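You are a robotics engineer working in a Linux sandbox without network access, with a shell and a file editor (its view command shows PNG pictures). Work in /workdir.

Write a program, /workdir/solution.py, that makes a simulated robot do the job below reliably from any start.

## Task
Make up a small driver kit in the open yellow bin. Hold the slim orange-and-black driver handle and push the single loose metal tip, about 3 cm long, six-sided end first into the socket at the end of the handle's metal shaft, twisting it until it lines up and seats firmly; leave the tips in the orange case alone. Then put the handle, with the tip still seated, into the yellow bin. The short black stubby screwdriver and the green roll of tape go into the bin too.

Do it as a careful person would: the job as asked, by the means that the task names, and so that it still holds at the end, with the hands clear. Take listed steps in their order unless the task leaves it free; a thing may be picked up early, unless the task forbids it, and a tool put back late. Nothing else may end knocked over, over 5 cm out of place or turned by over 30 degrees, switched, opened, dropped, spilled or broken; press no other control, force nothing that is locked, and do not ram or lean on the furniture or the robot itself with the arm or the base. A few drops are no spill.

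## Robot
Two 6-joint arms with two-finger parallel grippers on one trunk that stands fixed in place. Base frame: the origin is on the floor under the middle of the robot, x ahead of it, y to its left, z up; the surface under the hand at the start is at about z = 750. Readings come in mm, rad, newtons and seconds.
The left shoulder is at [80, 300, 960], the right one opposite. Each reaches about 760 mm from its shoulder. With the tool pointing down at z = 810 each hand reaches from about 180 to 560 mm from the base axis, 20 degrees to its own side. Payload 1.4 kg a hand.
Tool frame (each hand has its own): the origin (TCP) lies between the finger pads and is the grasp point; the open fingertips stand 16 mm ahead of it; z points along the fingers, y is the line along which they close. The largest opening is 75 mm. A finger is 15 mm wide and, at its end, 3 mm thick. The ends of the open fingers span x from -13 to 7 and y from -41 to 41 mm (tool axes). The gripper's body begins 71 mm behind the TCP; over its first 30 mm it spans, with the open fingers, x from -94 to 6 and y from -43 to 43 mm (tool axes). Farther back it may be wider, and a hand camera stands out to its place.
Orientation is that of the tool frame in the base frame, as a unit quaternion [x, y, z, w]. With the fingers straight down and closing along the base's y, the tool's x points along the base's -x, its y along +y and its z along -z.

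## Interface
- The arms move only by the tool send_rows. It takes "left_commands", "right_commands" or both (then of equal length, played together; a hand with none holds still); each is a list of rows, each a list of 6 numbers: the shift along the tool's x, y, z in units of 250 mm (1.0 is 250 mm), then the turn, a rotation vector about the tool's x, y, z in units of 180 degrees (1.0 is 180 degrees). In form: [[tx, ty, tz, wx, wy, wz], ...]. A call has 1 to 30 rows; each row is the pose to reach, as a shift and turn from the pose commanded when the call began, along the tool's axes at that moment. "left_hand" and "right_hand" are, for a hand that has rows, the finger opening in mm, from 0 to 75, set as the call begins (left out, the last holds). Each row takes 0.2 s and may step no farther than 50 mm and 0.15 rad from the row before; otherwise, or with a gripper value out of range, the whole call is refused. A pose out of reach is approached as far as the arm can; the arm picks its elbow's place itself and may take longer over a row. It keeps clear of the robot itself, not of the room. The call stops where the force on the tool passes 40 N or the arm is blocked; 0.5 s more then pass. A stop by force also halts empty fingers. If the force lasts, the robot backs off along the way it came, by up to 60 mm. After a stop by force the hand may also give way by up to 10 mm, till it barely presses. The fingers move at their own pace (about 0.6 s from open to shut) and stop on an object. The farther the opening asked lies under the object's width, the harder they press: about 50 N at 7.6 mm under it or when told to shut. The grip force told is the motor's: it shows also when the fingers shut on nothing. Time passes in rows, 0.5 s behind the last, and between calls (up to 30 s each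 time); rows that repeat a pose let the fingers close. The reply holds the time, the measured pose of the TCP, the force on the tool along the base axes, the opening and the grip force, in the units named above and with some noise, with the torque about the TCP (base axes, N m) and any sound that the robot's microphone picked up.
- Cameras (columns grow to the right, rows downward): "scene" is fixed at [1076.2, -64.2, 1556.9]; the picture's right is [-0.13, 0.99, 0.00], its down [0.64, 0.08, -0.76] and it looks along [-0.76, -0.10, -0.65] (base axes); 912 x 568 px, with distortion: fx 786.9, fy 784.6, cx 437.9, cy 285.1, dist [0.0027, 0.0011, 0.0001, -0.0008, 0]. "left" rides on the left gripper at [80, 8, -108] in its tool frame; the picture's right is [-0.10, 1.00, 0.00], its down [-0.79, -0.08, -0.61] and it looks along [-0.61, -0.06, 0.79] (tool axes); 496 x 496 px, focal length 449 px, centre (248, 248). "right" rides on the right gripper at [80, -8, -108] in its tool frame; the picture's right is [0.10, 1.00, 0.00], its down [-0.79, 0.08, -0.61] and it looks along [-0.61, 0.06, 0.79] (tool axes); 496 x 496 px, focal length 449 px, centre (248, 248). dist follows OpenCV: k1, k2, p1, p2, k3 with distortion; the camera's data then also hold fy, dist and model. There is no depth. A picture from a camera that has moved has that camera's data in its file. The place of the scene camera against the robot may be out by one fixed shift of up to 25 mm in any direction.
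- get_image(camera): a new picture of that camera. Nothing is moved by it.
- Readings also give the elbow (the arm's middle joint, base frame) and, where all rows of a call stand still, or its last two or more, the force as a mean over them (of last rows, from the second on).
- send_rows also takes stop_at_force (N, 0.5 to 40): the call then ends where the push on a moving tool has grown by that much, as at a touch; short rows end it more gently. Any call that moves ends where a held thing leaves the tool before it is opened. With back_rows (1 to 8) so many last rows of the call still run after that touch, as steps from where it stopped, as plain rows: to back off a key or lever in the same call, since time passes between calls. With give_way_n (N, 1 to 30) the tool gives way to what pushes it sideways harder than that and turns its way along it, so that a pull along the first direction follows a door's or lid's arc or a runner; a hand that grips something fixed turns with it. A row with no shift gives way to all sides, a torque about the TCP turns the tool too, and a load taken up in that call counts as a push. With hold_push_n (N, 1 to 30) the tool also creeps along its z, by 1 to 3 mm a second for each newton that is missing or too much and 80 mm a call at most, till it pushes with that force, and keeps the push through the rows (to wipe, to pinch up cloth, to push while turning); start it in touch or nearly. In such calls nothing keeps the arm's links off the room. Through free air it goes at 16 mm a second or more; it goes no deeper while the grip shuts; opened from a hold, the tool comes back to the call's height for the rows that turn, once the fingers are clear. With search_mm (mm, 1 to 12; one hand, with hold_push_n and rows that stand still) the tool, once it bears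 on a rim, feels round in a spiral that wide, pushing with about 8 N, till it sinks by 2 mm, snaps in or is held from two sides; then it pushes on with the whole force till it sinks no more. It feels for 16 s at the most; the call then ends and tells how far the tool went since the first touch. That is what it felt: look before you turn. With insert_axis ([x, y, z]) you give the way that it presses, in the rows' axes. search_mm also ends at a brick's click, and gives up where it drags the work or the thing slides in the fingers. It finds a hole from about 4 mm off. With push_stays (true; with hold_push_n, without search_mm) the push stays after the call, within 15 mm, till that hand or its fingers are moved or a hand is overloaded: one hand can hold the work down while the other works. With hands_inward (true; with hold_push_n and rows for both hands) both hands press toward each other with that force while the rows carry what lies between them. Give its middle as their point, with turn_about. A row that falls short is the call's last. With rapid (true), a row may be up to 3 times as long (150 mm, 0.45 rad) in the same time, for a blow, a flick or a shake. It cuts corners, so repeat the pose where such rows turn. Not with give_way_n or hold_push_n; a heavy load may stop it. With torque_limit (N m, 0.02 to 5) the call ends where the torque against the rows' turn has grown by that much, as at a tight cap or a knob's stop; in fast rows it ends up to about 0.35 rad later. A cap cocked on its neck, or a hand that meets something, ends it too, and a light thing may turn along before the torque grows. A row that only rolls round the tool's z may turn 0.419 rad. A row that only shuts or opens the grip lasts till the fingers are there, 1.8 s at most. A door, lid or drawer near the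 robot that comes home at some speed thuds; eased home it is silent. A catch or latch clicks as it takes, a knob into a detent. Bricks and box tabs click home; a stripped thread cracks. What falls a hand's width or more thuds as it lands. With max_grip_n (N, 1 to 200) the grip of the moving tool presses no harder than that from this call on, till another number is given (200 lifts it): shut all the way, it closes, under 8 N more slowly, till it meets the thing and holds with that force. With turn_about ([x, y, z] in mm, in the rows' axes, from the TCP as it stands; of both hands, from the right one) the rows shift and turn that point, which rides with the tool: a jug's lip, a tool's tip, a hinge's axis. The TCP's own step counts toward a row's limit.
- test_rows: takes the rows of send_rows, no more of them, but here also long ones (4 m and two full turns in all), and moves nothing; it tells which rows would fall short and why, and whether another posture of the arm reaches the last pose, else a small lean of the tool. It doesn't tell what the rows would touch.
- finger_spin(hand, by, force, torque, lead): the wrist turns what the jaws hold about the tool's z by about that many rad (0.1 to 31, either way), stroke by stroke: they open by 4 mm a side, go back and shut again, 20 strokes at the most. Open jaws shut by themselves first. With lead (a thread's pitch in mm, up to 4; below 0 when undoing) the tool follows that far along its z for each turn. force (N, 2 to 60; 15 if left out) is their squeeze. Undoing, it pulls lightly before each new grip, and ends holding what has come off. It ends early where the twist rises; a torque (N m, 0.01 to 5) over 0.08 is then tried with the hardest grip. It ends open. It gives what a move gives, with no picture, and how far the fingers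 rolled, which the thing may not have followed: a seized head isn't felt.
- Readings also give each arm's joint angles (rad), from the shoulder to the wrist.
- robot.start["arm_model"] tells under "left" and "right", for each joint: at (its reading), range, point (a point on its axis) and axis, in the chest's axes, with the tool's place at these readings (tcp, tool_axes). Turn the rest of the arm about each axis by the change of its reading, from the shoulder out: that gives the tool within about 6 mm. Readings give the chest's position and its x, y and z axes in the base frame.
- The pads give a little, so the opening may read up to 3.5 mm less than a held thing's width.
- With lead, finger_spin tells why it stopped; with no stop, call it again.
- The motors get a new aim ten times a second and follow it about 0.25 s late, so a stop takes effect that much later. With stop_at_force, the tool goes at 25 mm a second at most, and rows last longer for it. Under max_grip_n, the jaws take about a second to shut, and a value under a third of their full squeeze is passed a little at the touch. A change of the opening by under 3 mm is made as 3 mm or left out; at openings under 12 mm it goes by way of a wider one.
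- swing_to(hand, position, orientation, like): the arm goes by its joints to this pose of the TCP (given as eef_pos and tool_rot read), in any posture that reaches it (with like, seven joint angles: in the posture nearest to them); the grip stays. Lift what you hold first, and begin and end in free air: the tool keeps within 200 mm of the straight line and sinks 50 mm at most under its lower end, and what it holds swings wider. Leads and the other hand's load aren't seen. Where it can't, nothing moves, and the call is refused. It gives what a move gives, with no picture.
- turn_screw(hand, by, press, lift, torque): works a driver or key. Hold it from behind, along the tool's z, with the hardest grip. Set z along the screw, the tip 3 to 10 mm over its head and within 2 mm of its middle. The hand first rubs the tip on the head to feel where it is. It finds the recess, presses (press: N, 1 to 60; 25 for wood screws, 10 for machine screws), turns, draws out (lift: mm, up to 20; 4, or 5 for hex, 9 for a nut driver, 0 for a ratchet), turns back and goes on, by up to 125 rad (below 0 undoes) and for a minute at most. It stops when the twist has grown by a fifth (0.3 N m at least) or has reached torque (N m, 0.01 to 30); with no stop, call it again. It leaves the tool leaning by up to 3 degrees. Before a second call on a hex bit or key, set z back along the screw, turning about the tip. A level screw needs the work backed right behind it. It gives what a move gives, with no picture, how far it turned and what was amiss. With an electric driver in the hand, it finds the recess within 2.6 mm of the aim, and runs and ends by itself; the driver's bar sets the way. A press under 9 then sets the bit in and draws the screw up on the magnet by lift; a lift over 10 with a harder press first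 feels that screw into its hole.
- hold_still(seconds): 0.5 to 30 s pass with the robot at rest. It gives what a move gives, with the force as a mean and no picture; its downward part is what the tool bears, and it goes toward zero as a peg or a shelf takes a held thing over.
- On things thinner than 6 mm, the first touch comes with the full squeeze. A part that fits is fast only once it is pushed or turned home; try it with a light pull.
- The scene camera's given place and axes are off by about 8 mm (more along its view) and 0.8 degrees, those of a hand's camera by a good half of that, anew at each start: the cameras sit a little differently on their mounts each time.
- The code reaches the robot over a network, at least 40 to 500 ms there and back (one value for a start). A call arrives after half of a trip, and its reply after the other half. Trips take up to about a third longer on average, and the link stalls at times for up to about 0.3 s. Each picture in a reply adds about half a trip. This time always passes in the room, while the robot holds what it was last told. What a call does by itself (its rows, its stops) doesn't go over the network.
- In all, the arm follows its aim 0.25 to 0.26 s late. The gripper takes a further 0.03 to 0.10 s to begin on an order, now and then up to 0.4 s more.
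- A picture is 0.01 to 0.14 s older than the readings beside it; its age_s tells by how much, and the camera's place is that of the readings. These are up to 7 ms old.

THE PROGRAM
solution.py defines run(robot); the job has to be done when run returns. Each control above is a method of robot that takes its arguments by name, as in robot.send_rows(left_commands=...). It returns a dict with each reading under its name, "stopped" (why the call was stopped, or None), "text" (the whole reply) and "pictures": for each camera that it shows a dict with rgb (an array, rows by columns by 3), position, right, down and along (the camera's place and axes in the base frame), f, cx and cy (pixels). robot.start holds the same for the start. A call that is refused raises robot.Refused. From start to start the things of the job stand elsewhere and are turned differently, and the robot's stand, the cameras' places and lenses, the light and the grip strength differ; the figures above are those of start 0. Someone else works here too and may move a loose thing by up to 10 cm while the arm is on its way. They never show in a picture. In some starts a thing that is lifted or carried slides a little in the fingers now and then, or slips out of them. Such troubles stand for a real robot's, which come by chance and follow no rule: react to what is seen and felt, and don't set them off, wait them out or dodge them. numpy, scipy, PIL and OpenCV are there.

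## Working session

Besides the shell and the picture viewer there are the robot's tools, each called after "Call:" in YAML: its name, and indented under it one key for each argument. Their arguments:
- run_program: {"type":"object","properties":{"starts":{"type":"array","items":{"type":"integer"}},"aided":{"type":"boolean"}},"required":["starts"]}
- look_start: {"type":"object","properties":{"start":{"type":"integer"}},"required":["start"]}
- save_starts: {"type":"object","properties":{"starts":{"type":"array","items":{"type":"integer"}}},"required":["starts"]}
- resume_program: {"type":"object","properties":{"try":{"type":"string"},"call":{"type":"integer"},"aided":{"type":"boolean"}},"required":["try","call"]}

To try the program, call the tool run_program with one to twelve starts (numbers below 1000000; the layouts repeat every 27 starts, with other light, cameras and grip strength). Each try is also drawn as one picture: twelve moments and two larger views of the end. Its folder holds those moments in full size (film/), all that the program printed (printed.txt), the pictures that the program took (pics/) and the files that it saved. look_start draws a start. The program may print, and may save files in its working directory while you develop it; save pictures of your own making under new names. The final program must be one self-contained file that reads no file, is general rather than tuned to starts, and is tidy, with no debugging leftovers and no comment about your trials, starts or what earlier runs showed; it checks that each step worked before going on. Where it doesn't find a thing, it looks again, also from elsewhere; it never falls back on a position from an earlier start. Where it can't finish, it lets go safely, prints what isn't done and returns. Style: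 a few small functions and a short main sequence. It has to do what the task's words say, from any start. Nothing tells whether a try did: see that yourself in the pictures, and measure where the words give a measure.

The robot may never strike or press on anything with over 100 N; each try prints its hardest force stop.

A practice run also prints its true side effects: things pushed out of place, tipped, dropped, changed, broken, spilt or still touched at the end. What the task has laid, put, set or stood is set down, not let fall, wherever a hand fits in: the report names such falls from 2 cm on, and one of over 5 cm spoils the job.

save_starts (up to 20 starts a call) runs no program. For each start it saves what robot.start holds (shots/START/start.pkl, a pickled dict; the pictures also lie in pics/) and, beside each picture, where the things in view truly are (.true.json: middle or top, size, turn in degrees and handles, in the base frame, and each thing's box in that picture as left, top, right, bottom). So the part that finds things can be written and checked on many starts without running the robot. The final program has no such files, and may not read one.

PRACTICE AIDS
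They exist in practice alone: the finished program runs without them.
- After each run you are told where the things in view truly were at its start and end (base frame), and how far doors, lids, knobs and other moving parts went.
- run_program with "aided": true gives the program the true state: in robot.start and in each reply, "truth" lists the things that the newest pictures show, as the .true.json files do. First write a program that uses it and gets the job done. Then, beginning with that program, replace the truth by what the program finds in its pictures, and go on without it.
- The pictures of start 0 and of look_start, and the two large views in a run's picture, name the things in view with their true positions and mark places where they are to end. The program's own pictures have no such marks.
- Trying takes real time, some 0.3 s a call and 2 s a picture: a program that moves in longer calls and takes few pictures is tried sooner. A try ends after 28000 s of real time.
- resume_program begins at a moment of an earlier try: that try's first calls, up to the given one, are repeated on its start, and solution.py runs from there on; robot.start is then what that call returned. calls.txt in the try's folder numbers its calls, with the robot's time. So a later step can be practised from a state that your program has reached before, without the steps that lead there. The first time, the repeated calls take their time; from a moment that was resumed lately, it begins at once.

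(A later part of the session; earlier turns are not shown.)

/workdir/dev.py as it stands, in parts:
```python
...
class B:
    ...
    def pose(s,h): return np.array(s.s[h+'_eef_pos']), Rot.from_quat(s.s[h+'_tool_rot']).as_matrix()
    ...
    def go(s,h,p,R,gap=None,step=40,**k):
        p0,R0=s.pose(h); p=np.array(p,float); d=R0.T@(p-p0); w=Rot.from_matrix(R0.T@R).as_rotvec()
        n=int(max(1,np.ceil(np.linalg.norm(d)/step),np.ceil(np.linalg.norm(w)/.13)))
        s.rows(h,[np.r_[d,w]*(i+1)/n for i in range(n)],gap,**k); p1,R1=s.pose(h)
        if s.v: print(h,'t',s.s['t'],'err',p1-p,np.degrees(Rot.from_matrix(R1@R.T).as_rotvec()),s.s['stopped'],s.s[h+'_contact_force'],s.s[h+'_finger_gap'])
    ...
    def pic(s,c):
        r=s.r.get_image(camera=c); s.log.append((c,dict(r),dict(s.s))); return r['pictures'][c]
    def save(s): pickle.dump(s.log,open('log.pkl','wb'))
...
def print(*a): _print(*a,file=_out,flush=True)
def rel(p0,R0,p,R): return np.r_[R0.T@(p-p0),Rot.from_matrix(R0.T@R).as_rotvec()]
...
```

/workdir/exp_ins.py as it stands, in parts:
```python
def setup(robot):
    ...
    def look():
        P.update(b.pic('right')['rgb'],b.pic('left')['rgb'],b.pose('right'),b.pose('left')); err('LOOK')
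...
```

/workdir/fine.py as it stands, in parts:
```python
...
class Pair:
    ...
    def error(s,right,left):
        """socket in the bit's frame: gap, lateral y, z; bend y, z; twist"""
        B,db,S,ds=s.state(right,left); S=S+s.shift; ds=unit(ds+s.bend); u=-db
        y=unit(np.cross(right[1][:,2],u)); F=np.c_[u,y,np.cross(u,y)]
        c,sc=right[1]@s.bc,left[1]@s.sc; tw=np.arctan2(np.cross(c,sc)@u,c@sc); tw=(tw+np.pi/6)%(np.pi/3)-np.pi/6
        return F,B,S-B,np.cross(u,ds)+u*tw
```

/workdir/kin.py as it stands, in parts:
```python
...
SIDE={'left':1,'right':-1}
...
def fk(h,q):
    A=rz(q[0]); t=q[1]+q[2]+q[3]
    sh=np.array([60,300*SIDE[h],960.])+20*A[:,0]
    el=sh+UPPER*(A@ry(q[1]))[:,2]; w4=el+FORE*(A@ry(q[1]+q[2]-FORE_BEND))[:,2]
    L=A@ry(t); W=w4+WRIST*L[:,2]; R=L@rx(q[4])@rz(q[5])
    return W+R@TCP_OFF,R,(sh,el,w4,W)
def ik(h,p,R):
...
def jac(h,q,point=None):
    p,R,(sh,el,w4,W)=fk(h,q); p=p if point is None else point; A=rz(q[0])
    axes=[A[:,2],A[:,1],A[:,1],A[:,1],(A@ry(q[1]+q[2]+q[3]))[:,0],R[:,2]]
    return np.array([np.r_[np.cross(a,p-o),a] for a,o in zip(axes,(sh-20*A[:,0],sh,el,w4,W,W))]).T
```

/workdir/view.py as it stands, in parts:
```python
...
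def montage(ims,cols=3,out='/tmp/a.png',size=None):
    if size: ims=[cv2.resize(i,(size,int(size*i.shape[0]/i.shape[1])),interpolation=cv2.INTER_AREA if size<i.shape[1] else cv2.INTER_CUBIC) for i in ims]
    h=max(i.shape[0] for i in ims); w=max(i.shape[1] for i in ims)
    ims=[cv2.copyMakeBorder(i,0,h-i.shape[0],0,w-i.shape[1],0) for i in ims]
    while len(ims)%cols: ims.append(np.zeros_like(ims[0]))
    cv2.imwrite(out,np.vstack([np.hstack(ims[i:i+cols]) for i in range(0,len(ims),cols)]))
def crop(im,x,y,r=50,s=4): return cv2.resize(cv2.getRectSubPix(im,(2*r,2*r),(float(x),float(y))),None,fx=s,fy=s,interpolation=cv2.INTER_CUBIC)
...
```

View /tmp/a.png

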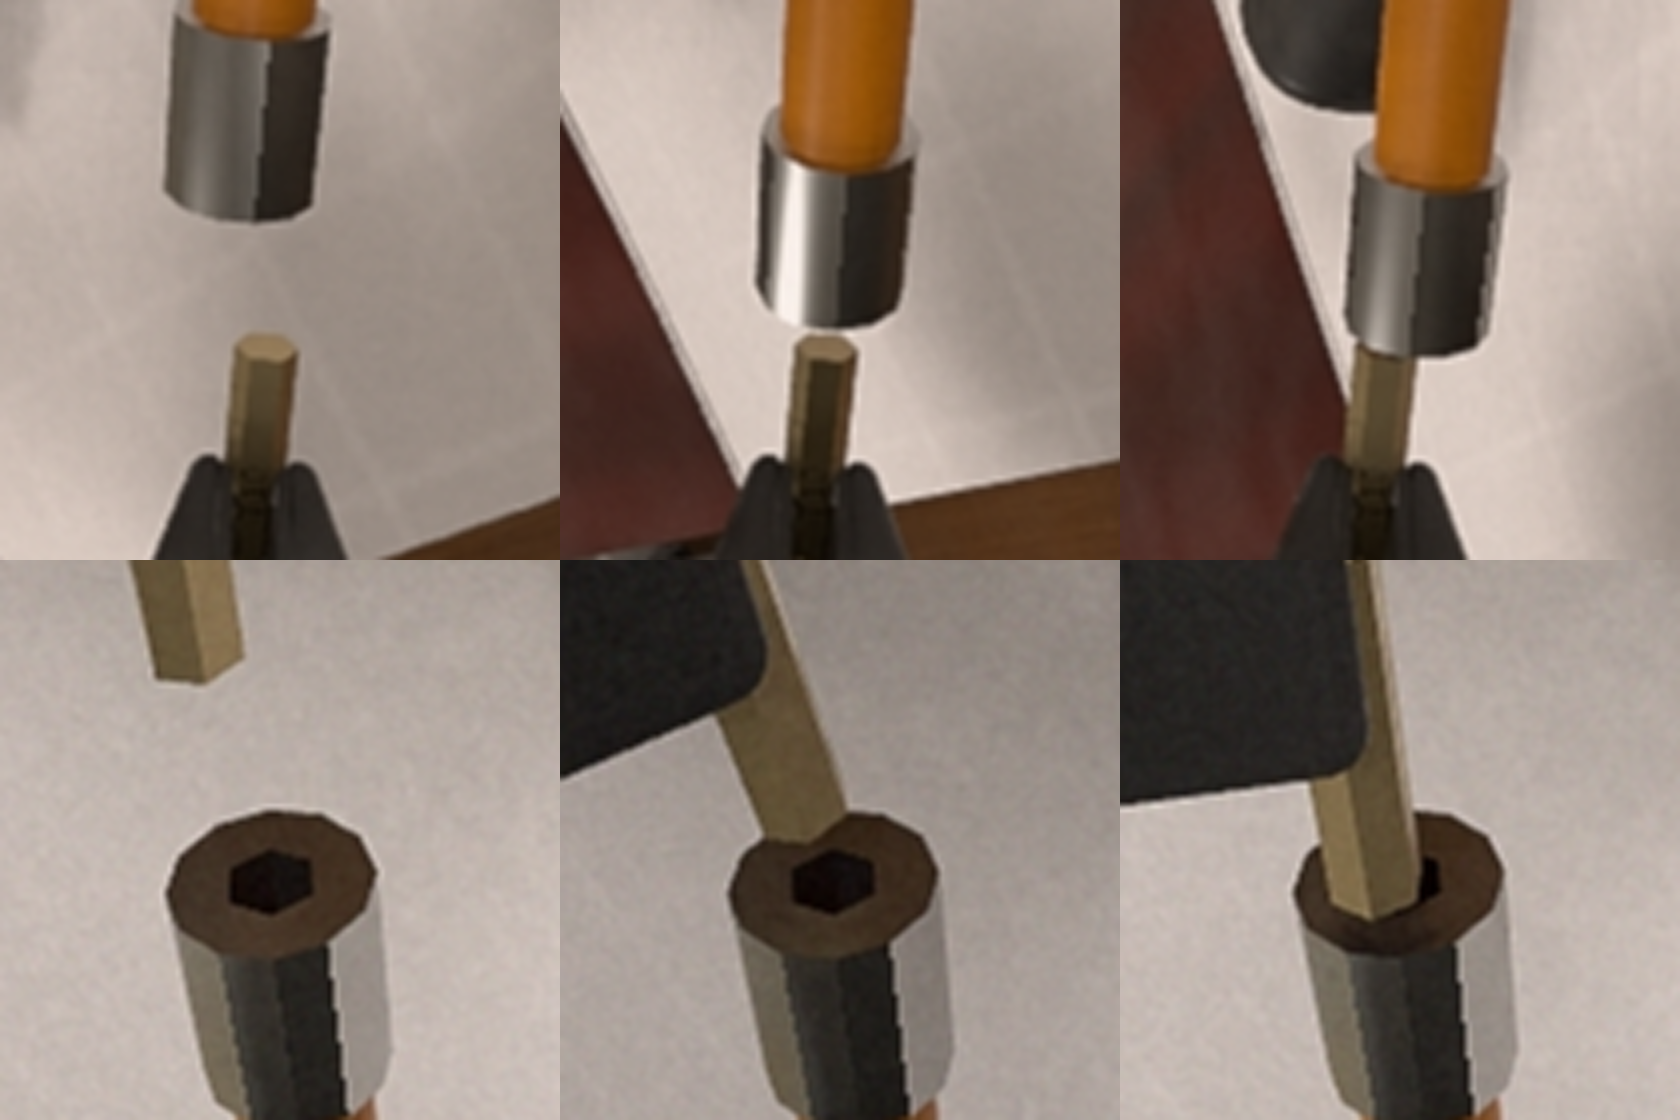

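```bash
cd /workdir; cat > soft.py <<'E'
STIFF=np.array([80,80,80,10,10,10.])*1000
STICK=np.array([.004,.014,.005,.007,.008,.008])
class Soft:
    def __init__(s,b):
        s.b=b; s.aim={h:ik(h,*b.pose(h)) for h in SIDE}; s.bias={h:np.zeros(6) for h in SIDE}
    def q(s,h): return ik(h,*s.b.pose(h))
    def play(s,paths,**k):
        a={}
        for h,path in paths.items():
            p0,R0,_=fk(h,s.aim[h]); rows=[rel(p0,R0,*fk(h,q+s.bias[h])[:2]) for q in path]
            a[h+'_commands']=[[float(v) for v in np.r_[r[:3]/250,r[3:]/np.pi]] for r in rows]
            s.aim[h]=path[-1]+s.bias[h]
        s.b.s=s.b.r.send_rows(**a,**k)
        if s.b.s['stopped']: print('STOPPED',s.b.s['stopped'])
def lean(h,q,point,force): return jac(h,q,point)[:3].T@force/STIFF
def lines(q0,*qs,step=.03):
    out=[]
    for q in qs:
        n=int(max(1,np.ceil(abs(q-q0).max()/step))); out+=[q0+(q-q0)*(i+1)/n for i in range(n)]; q0=q
    return out
class Job:
    def __init__(s,robot):
        s.b,s.P,s.err,s.look,s.approach=setup(robot); s.A=Soft(s.b)
    def frames(s):
        b=s.b; F,B,o,w=s.P.error(b.pose('right'),b.pose('left')); p,R=b.pose('right')
        s.Fs=Rot.from_rotvec(w).as_matrix()@F; s.S=B+o; s.Gb=R.T@F; s.Bt=R.T@(B-p); s.qL=s.A.q('left')
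        pL,RL=b.pose('left'); s.Gs=RL.T@s.Fs; s.St=RL.T@(s.S-pL)
    def target(s,d,w):
        R=s.Fs@Rot.from_rotvec(np.radians(w)).as_matrix()@s.Gb.T; return ik('right',s.S+s.Fs@d-R@s.Bt,R)
    def where(s,tag=None):
        (p,R),(pL,RL)=s.b.pose('right'),s.b.pose('left'); Fs=RL@s.Gs
        d=Fs.T@(p+R@s.Bt-pL-RL@s.St); w=np.degrees(Rot.from_matrix(Fs.T@R@s.Gb).as_rotvec())
        if tag: print(tag,round(s.b.s['t'],1),'d',d,'w',w,'left moved',s.Fs.T@(pL+RL@s.St-s.S),'F',Fs.T@s.b.s['right_contact_force'],Fs.T@s.b.s['left_contact_force'],s.b.s['right_finger_gap'])
        return d,w
    def place(s,d,w,tol=.4,n=5):
        A=s.A; d=np.array(d,float)
        for i in range(n):
            q=s.target(d,w); back=s.target(d-[14,0,0],w)-q; back=np.sign(back)*np.maximum(abs(back),3*STICK)
            away=s.target(s.where()[0]-[10,0,0],s.where()[1])
            A.play({'right':lines(A.aim['right']-A.bias['right'],away,q+back,step=.07)+[q+back*k for k in (1,.8,.6,.4,.2,0)]})
            e=q-A.q('right'); got=s.where('place')[0]; print('    e',e*1000)
            if np.linalg.norm(got[1:]-d[1:])<tol and abs(got[0]-d[0])<1: return True
            A.bias['right']+=e*(1 if i<2 else .6)
    def press(s,keys,tag):
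        R=[];L=[]
        for d,w,f in keys:
            q=s.target(np.array(d,float),w); f=s.Fs@np.array(f,float)
            R.append(q+lean('right',q,s.S,f)); L.append(s.qL+lean('left',s.qL,s.S,-f))
        s.A.play({'right':R,'left':L}); s.where(tag); print('    eR',(q-s.A.q('right'))*1000,'eL',(s.qL-s.A.q('left'))*1000)
    def pics(s): s.b.pic('right'); s.b.pic('left')
def between(a,b,n): return [tuple(np.array(x,float)+(np.array(y,float)-x)*(i+1)/n for x,y in zip(a,b)) for i in range(n)]
E
cat > exp.py <<'E'
def run(robot):
    J=Job(robot); b=J.b; h='right'
    p,R=b.pose(h); b.go(h,p+R@[9,2,0],R)
    J.look(); J.A=Soft(b); J.frames(); J.place([-5,0,0],[0,0,0],tol=1,n=2); J.look(); J.frames()
    T=12
    J.place([-2,0,-1.5],[0,T,0]); J.look(); J.frames(); J.place([-1.5,0,-1.5],[0,T,0]); J.pics()
    k0=([-1.5,0,-1.5],[0,T,0],[0,0,0]); k1=([0.5,0,-1.5],[0,T,0],[0,0,0]); k2=([0,0,-1.5],[0,T,0],[1.5,0,0])
    J.press(between(k0,k1,3)+between(k1,k2,5),'touch'); J.pics()
    k3=([0.3,0,0],[0,T,0],[1.5,0,1.2])
    J.press(between(k2,k3,8),'slide'); J.pics()
    k4=([0.5,0,0],[0,0,0],[1.5,0,1.])
    J.press(between(k3,k4,10),'upright'); J.pics()
    k5=([1,0,0],[8,0,0],[2,0,.5]); k6=([1,0,0],[-8,0,0],[2,0,.5]); k7=([1,0,0],[0,0,0],[2,0,.5])
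    J.press(between(k4,k5,5)+between(k5,k6,10)+between(k6,k7,5),'twist'); J.pics()
    b.save()
E
cat kin.py vis.py fine.py dev.py exp_ins.py soft.py exp.py > solution.py
```

```text
(no output)
```

Call:
resume_program:
  try: "007_start0"
  call: 40

```text
start 0: the program ran to its end; ended at 98 s after 29 calls; force stops 0; side effects: bit is still touched; bit handle is still touched; picture: runs/013_start0/film.png
truly, at the start (base frame, mm): bit handle middle [470.0, 0.0, 759.0], turned -90.0 degrees; parts bin middle [507.0, -428.0, 816.0], turned 91.0 degrees; insulating tape middle [485.0, -86.0, 759.0], turned -180.0 degrees; stubby screwdriver middle [458.0, 200.0, 766.0], turned -57.0 degrees; T10 star bit middle [430.0, -215.0, 752.0], turned -90.0 degrees; tweezers leg middle [602.0, 153.0, 754.0], turned to -0.0 degrees (shut 0.0, open 6.0); small plastic cup middle [650.0, 380.0, 772.0], turned 90.0 degrees; tweezers middle [608.0, 156.0, 754.0], turned 90.0 degrees; steel parts dish middle [680.0, 200.0, 759.0], turned 86.0 degrees; soldering iron plug middle [665.0, -570.0, 807.0], turned 90.0 degrees; soldering iron cord middle [781.0, -377.0, 778.0]; disc drive tray middle [783.0, -404.0, 764.0], slid to 0.0 (shut 0.0, open 95.0); laptop bottom shell middle [781.0, -117.0, 775.0], turned 90.0 degrees; disc drive middle [794.0, -407.0, 765.0], turned 97.0 degrees; palm rest middle [802.0, -411.0, 756.0], turned 90.0 degrees; laptop display middle [796.0, -131.0, 758.0], turned 90.0 degrees
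truly, at the end (base frame, mm): bit handle middle [399.0, 57.0, 846.0], turned -131.0 degrees; parts bin middle [507.0, -428.0, 816.0], turned 91.0 degrees; insulating tape middle [485.0, -86.0, 759.0], turned -180.0 degrees; stubby screwdriver middle [458.0, 200.0, 766.0], turned -57.0 degrees; T10 star bit middle [355.0, 97.0, 849.0], turned -130.0 degrees; tweezers leg middle [602.0, 153.0, 754.0], turned to -0.0 degrees (shut 0.0, open 6.0); tweezers middle [608.0, 156.0, 754.0], turned 90.0 degrees; laptop bottom shell middle [781.0, -117.0, 775.0], turned 90.0 degrees; laptop display middle [796.0, -131.0, 758.0], turned 90.0 degrees
truly, parts that move: tweezers leg turns from 0 (shut) to 6 (open) degrees: -0 at the start, -0 to -0 on the way, -0 at the end; disc drive tray slides from 0 (shut) to 95 (open) mm: 0 at the start, 0 to 0 on the way, 0 at the end
```

```bash
cd /workdir; cat > cv.py <<'E'
import sys; from view import *
d=sys.argv[1]; sl=sys.argv[2] if len(sys.argv)>2 else ':'
R=eval("[x for x in sorted(glob.glob(d+'/pics/*_right.png')) if '/000_' not in x]["+sl+"]"); L=eval("[x for x in sorted(glob.glob(d+'/pics/*_left.png')) if '/000_' not in x]["+sl+"]")
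montage([crop(cv2.imread(x),245,160,50,3) for x in R]+[crop(cv2.imread(x),235,70,50,3) for x in L],len(R))
E
grep -v "^ own\|^ coarse" runs/013_start0/out.txt; python3 cv.py runs/013_start0 -6:
```

```text
right t 53.8 err [-0.63 -0.16 -2.81] [-0.38  0.34 -0.18] None [1.7, 3.5, 0.4] 3.1
 shaft 0.78 [4.8  3.75] end 0.98 6.1
 bit 0.26 [2.1] [ 0.6 12.2]
 corner 0.81 2.36 -2.5
LOOK 53.8 [ 9.91 -2.86  2.25] [ 8.35 -8.65  0.61] F [-0.92 -3.16  2.11] [-3.85  1.9  -1.49] 3.1 None
place 60.0 d [-6.36 -4.84 -2.71] w [ 0.67 -0.21  0.24] left moved [ 0.22 -0.04  0.01] F [-1.48 -2.58 -1.7 ] [-2.54  0.88 -1.17] 3.1
    e [-0.04 12.25 -0.03 -0.19  2.33 -4.7 ]
place 62.4 d [-4.41 -2.89 -0.49] w [ 0.23 -0.1  -0.38] left moved [ 0.3  -0.08  0.04] F [-0.99 -2.6  -1.45] [-3.36  1.16 -0.9 ] 3.1
    e [ 3.84  2.33  3.87 -2.09  4.12  9.02]
 shaft 0.77 [5.   3.95] end 0.91 -0.7
 bit 0.25 [2.1] [1.  7.2]
 corner 0.62 2.32 5.0
LOOK 62.4 [3.31 3.75 1.23] [ 9.28  5.1  -0.31] F [-1.   -2.6  -1.44] [-3.36  1.16 -0.9 ] 3.1 None
place 67.1 d [-1.82 12.1   1.77] w [-1.24 12.32 -0.29] left moved [ 0.08 -0.04  0.05] F [-1.17  2.81  3.92] [-3.61  0.4  -0.83] 3.1
    e [ -3.97 -26.14  -2.05   3.92  -4.65  -4.08]
place 69.8 d [-2.03 -0.53 -1.86] w [-0.09 11.87  0.14] left moved [ 0.16 -0.07  0.1 ] F [0.02 1.16 3.03] [-2.27  0.49 -1.47] 3.1
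    e [ 1.61  3.74  0.72 -5.56  3.97 -1.82]
place 72.2 d [-2.17  1.91 -0.21] w [-0.02 12.05  0.03] left moved [ 0.22 -0.03  0.03] F [-1.57  0.84  3.9 ] [-2.56  0.68 -2.5 ] 3.1
    e [-0.39 -7.86  0.87  6.21 -1.09 -1.05]
place 74.6 d [-1.64  0.38 -1.33] w [ 0.03 12.09 -0.11] left moved [ 0.27 -0.16 -0.14] F [-0.7   0.57  5.54] [-2.57  0.54 -0.97] 3.1
    e [ 0.82 -1.26 -1.07  2.89 -1.05  2.57]
place 77.0 d [-2.31 -0.76 -1.71] w [ 0.31 12.11  0.08] left moved [ 0.27 -0.16 -0.14] F [-1.29 -0.39  6.37] [-2.69 -0.28 -0.97] 3.1
    e [-0.96  0.18 -0.96  5.61 -3.73 -0.62]
 shaft 0.36 [4.6  4.07] end 0.95 1.9
 bit 0.34 [2.1] [0.6 7. ]
 corner 1.0 2.32 5.0
LOOK 77.0 [3.97 0.32 2.17] [ 0.64 -7.43 -4.12] F [-2.59 -0.35  5.96] [-2.43 -0.28 -1.51] 3.1 None
place 80.7 d [-0.83  0.17 -1.42] w [ 0.01 11.78 -0.1 ] left moved [ 0.08 -0.03  0.06] F [-1.41 -0.36  3.68] [-1.43  0.71 -0.33] 3.1
    e [ 3.17  1.31 -4.04  4.72  6.31  4.24]
touch 84.0 d [ 1.21 -0.68 -1.59] w [ 0.44 11.91 -0.37] left moved [-0.11  0.48 -0.2 ] F [-3.32  0.3   4.89] [ 0.99 -0.44 -0.72] 3.1
    eR [ 3.9   3.6  -5.19  3.78  6.91  4.69] eL [-0.36 -7.88  8.62 -9.69 -4.57 -1.51]
slide 87.3 d [ 3.14 -1.04  1.3 ] w [ 0.82 12.05 -0.41] left moved [-0.96  0.9  -2.96] F [-1.52  2.05  0.03] [ 2.72 -0.33  1.27] 3.1
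    eR [ 4.48  9.16 -9.07 -0.36  6.18  2.78] eL [  2.47  -5.63   4.85 -11.41 -11.12   1.98]
upright 91.0 d [5.68 0.69 2.17] w [ 0.51  0.67 -0.26] left moved [-1.02  0.76 -2.57] F [-2.45  0.17  3.64] [-0.81 -0.65 -0.16] 3.1
    eR [ 7.43  1.83 -1.53 -5.78 -1.31 -3.4 ] eL [  2.23  -8.     8.86 -16.1   -9.5    0.38]
twist 96.8 d [7.64 1.58 1.79] w [ 0.56  0.44 -0.44] left moved [-1.72  0.17 -4.52] F [-0.6  -1.44 -1.31] [-0.09  0.46 -0.88] 3.1
    eR [ 12.19  19.01  -4.98 -33.    11.47  -2.2 ] eL [  0.11 -10.03  11.07 -23.99 -22.56   1.68]
```

View /tmp/a.png

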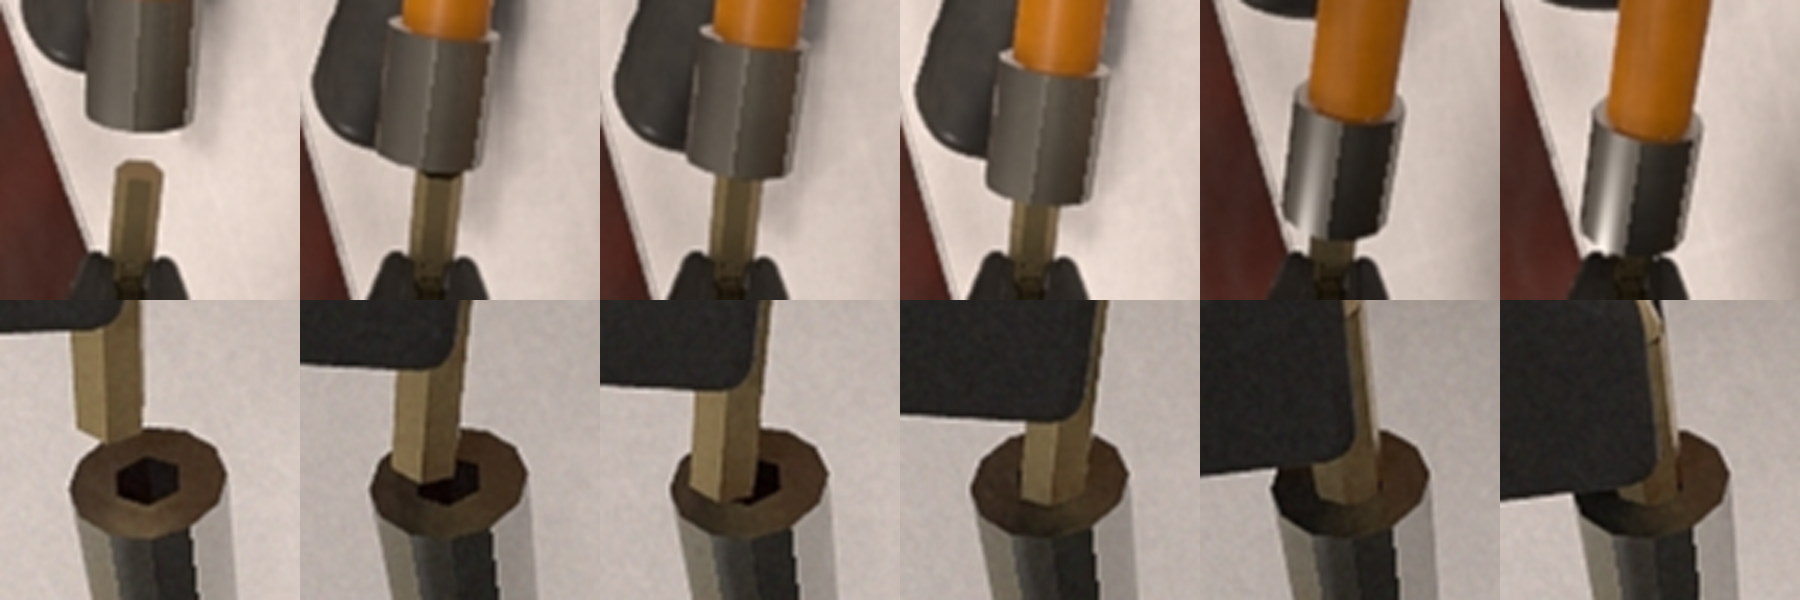

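```bash
cd /workdir; python3 - <<'E'
s=open('exp.py').read()
s=s.replace("    b.save()\n","""    last=k7
    for f in (3,5,7,10,14):
        d,w=J.where(); k=([d[0],0,0],[0,0,0],[f,0,0])
        J.A.bias['right']+=.5*(J.target(d,[0,0,0])-J.A.q('right')); J.A.bias['left']+=.5*(J.qL-J.A.q('left'))
        J.press(between(last,k,8),'push %d'%f); last=k; J.pics(); print(b.s['text'][-200:] if 'sound' in b.s['text'] or 'click' in b.s['text'] else '')
    d,w=J.where(); k=([d[0],0,0],[0,0,0],[0,0,0]); J.press(between(last,k,12),'relax'); J.pics(); print(b.s['text'])
    b.save()
""")
open('exp.py','w').write(s)
E
cat kin.py vis.py fine.py dev.py exp_ins.py soft.py exp.py > solution.py
```

```text
(no output)
```

Call:
resume_program:
  try: "007_start0"
  call: 40

```text
start 0: the program ran to its end; ended at 124 s after 49 calls; force stops 0; side effects: bit is still touched; bit handle is still touched; picture: runs/014_start0/film.png
truly, at the start (base frame, mm): bit handle middle [470.0, 0.0, 759.0], turned -90.0 degrees; parts bin middle [507.0, -428.0, 816.0], turned 91.0 degrees; insulating tape middle [485.0, -86.0, 759.0], turned -180.0 degrees; stubby screwdriver middle [458.0, 200.0, 766.0], turned -57.0 degrees; T10 star bit middle [430.0, -215.0, 752.0], turned -90.0 degrees; tweezers leg middle [602.0, 153.0, 754.0], turned to -0.0 degrees (shut 0.0, open 6.0); small plastic cup middle [650.0, 380.0, 772.0], turned 90.0 degrees; tweezers middle [608.0, 156.0, 754.0], turned 90.0 degrees; steel parts dish middle [680.0, 200.0, 759.0], turned 86.0 degrees; soldering iron plug middle [665.0, -570.0, 807.0], turned 90.0 degrees; soldering iron cord middle [781.0, -377.0, 778.0]; disc drive tray middle [783.0, -404.0, 764.0], slid to 0.0 (shut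 0.0, open 95.0); laptop bottom shell middle [781.0, -117.0, 775.0], turned 90.0 degrees; disc drive middle [794.0, -407.0, 765.0], turned 97.0 degrees; palm rest middle [802.0, -411.0, 756.0], turned 90.0 degrees; laptop display middle [796.0, -131.0, 758.0], turned 90.0 degrees
truly, at the end (base frame, mm): bit handle middle [409.0, 57.0, 845.0], turned -131.0 degrees; parts bin middle [507.0, -428.0, 816.0], turned 91.0 degrees; insulating tape middle [485.0, -86.0, 759.0], turned -180.0 degrees; stubby screwdriver middle [458.0, 200.0, 766.0], turned -57.0 degrees; T10 star bit middle [363.0, 97.0, 848.0], turned -118.0 degrees; tweezers leg middle [602.0, 153.0, 754.0], turned to -0.0 degrees (shut 0.0, open 6.0); tweezers middle [608.0, 156.0, 754.0], turned 90.0 degrees; laptop bottom shell middle [781.0, -117.0, 775.0], turned 90.0 degrees; laptop display middle [796.0, -131.0, 758.0], turned 90.0 degrees
truly, parts that move: tweezers leg turns from 0 (shut) to 6 (open) degrees: -0 at the start, -0 to -0 on the way, -0 at the end; disc drive tray slides from 0 (shut) to 95 (open) mm: 0 at the start, 0 to 0 on the way, 0 at the end
```

```bash
cd /workdir; grep -v "^ own\|^ coarse\|^ shaft\|^ bit\|^ corner" runs/014_start0/out.txt | cut -c1-220; python3 cv.py runs/014_start0 -7:
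```

```text
right t 53.6 err [-0.73 -0.06 -2.81] [-0.38  0.34 -0.18] None [0.6, 2.4, 0.4] 3.1
LOOK 53.6 [10.25 -2.79  2.11] [ 6.95 -8.4   0.61] F [-1.07 -1.97  1.12] [-4.37  2.2  -1.61] 3.1 None
place 59.0 d [-4.27 -6.24 -3.21] w [ 0.78 -0.1   0.03] left moved [ 0.16 -0.09  0.07] F [-1.34 -3.85 -0.37] [-2.84  0.99 -1.21] 3.1
    e [ 4.78 12.74  2.25 -1.43  3.83  2.17]
place 61.5 d [-6.01  0.59  0.17] w [ 0.04 -0.22  0.12] left moved [ 0.25 -0.13  0.11] F [-1.66  1.84 -2.6 ] [-3.28  1.14 -0.85] 3.1
    e [-0.36 -0.19 -1.86  3.11  3.43 -2.44]
LOOK 61.5 [4.73 0.74 1.42] [17.83 -4.88 -0.71] F [-1.64  1.85 -2.59] [-3.27  1.17 -0.84] 3.1 None
place 66.6 d [-2.6   2.17 -1.31] w [-0.21 12.23 -0.08] left moved [ 0.14 -0.   -0.04] F [ 0.35  1.83 -0.24] [-3.52  0.35 -0.18] 3.1
    e [-3.96 -4.76  0.12  0.18 -6.87 -0.87]
place 69.0 d [-2.05 -1.7  -1.46] w [ 0.34 11.89  0.33] left moved [ 0.22 -0.04 -0.  ] F [-1.28 -2.43 -0.53] [-1.89  0.15 -1.09] 3.1
    e [ 1.93  2.24  0.61  2.9   2.76 -4.51]
place 71.4 d [-2.37 -0.1  -1.2 ] w [-0.12 11.62 -0.09] left moved [ 0.27 -0.01 -0.08] F [-0.92 -1.8  -3.51] [-3.24  0.53 -2.14] 3.1
    e [ 3.    1.93 -1.25 -1.19  9.56  2.92]
LOOK 71.4 [ 1.12 -0.12  2.56] [-14.34  -7.07  -3.08] F [-0.18 -1.8  -3.62] [-2.74  0.52 -2.75] 3.1 None
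place 76.3 d [-0.67  9.47  2.52] w [-1.31 12.19 -0.76] left moved [ 0.05 -0.03 -0.13] F [-0.04 -0.5   3.29] [-2.49  1.36 -1.  ] 3.1
    e [ -1.18 -19.93  -3.06   0.56  -1.15   9.41]
place 78.7 d [-1.53  0.51 -1.  ] w [-0.14 11.94  0.29] left moved [ 0.13 -0.07 -0.09] F [-0.54 -1.72  6.57] [-2.39  0.31 -0.21] 3.1
    e [ 0.87 -0.92  2.87 -4.61  2.07 -4.87]
place 81.1 d [-1.21  0.08 -1.98] w [ 0.01 11.95 -0.12] left moved [ 0.18 -0.02 -0.16] F [-1.57 -0.13  6.04] [-2.35  0.92 -0.17] 3.1
    e [ 1.46  2.76 -3.8   1.73  1.96  3.25]
place 83.5 d [-3.19  0.02 -1.15] w [ 0.04 12.01  0.01] left moved [ 0.27 -0.06 -0.12] F [-0.96  0.44  3.69] [-2.59 -0.24 -0.62] 3.1
    e [-3.82 -1.13  1.38 -0.15 -3.2  -2.6 ]
place 85.9 d [-0.92  0.19 -0.7 ] w [-0.1  12.03 -0.04] left moved [ 0.27 -0.06 -0.12] F [-1.84 -1.78  4.61] [-1.93  0.31 -0.43] 3.1
    e [ 2.13 -2.68  2.69 -1.5   1.37  1.8 ]
touch 89.2 d [ 7.43 -0.02 -2.99] w [ 0.39 13.04 -0.52] left moved [-2.61  0.36 -0.22] F [-1.86  0.82  3.24] [-1.84  0.73 -1.53] 3.1
    eR [ 8.09  2.4  -5.95  4.7  -4.28  2.99] eL [ -0.54  -4.03   3.21 -15.31  -0.78  -2.17]
slide 92.6 d [ 7.58 -0.89 -1.33] w [ 0.58 12.96 -0.85] left moved [-2.93  1.16 -1.82] F [-0.67  0.67  0.1 ] [-2.7   1.65  0.66] 3.1
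    eR [  7.79   8.96 -11.22   3.44  -2.02   3.72] eL [  2.93  -6.41   6.74 -20.57  -2.75  -0.19]
upright 96.3 d [ 8.01  0.02 -0.16] w [-0.01  1.56 -0.33] left moved [-1.61  0.71 -0.78] F [-0.86 -1.3   2.94] [-0.99  0.79 -0.95] 3.1
    eR [  5.56  -1.5    6.24 -12.92 -17.    -4.37] eL [  1.27  -9.28  11.28 -19.85  -3.25  -3.55]
twist 102.2 d [ 8.21 -0.22 -0.45] w [ 0.01  0.94 -0.57] left moved [-1.83  0.73 -2.26] F [-1.07 -2.8   2.84] [-0.62 -0.02 -0.81] 3.1
    eR [ 10.97   9.03   3.2  -25.66   0.29   5.64] eL [  1.19  -6.08   6.86 -15.87  -8.95   2.04]
push 3 105.5 d [ 9.92  0.44 -0.92] w [ 0.27 -0.09 -0.12] left moved [-0.42  0.32 -1.18] F [-3.7  -0.72  1.08] [ 1.93 -0.43 -0.24] 3.1
    eR [  6.8    9.55  -3.78 -11.68  11.11  -0.22] eL [ -0.4   -7.2    8.73 -11.51  -8.51   0.42]

push 5 108.8 d [11.31  0.51 -0.95] w [0.38 0.23 0.15] left moved [ 0.65  0.91 -0.89] F [-5.25 -0.8  -0.64] [ 5.88 -0.24  0.22] 3.1
    eR [ 7.34  7.13 -5.35 -6.68  8.72 -1.36] eL [-0.4  -8.98  8.42 -4.79 -8.46  6.42]

push 7 112.1 d [12.79  0.61 -0.87] w [0.16 0.36 0.08] left moved [ 0.17  1.16 -0.67] F [-6.61  0.11 -0.59] [ 8.49 -1.21  0.53] 3.1
    eR [ 5.69  5.34 -6.56 -2.96  6.5   0.1 ] eL [ 0.51 -4.98  2.26  0.32 -3.7   8.74]

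push 10 115.4 d [16.07 -0.11 -1.03] w [ 0.32  0.76 -0.26] left moved [-1.11  1.31 -0.59] F [-9.73  1.19 -1.83] [ 9.48  0.12 -0.79] 3.1
    eR [ 4.63  3.9  -8.07  3.97  0.67  0.95] eL [ 0.8  -4.29  0.63 -3.73 -1.47  7.45]

push 14 118.7 d [18.65  0.05 -1.29] w [ 0.23  0.88 -0.34] left moved [-0.23  0.02 -0.04] F [-14.28   0.15  -0.76] [16.75 -0.48 -0.62] 3.1
    eR [ 3.25  1.98 -6.4   7.64 -4.35  3.89] eL [-0.08 -3.85  5.22 -6.07  2.56  5.26]

relax 122.8 d [ 8.93  0.45 -1.29] w [-0.22 -1.31  0.63] left moved [ 5.55 -0.37  1.53] F [-0.93  0.9  -2.28] [ 0.93  0.79 -0.74] 3.1
    eR [-2.87  3.17 -5.44  4.2  14.85  7.63] eL [-1.19 -0.02  0.33 26.44  2.02  9.3 ]
t: 122.8
left_eef_pos: [414.5, 62.7, 853.9]
left_tool_rot: [0.263, 0.889, -0.372, 0.049]
left_contact_force: [0.2, -1.4, -0.2]
left_moment: [0.07, 0.12, 0.16]
left_finger_gap: 17.6
left_finger_force: 50.4
left_joint angles: [0.333, 0.707, 0.0, 1.52, 0.747, 0.815, -0.176]
left_elbow: [241.0, 237.0, 1160.9]
right_eef_pos: [363.3, 87.7, 852.4]
right_tool_rot: [0.863, -0.268, 0.078, -0.422]
right_contact_force: [-2.0, -1.5, 0.8]
right_moment: [-0.01, 0.0, -0.13]
right_finger_gap: 3.1
right_finger_force: 49.7
right_joint angles: [0.963, 0.457, 0.0, 2.197, -0.398, 1.475, -1.531]
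right_elbow: [138.0, -188.0, 1197.0]
left joints allow a turn about the tool's z of: [1.92, -2.269]
right joints allow a turn about the tool's z of: [3.665, -0.349]
chest position: [0.1, 0.0, 959.9]
chest axes: [[1.0, 0.0, 0.0], [0.0, 1.0, 0.0], [0.0, 0.0, 1.0]]
```

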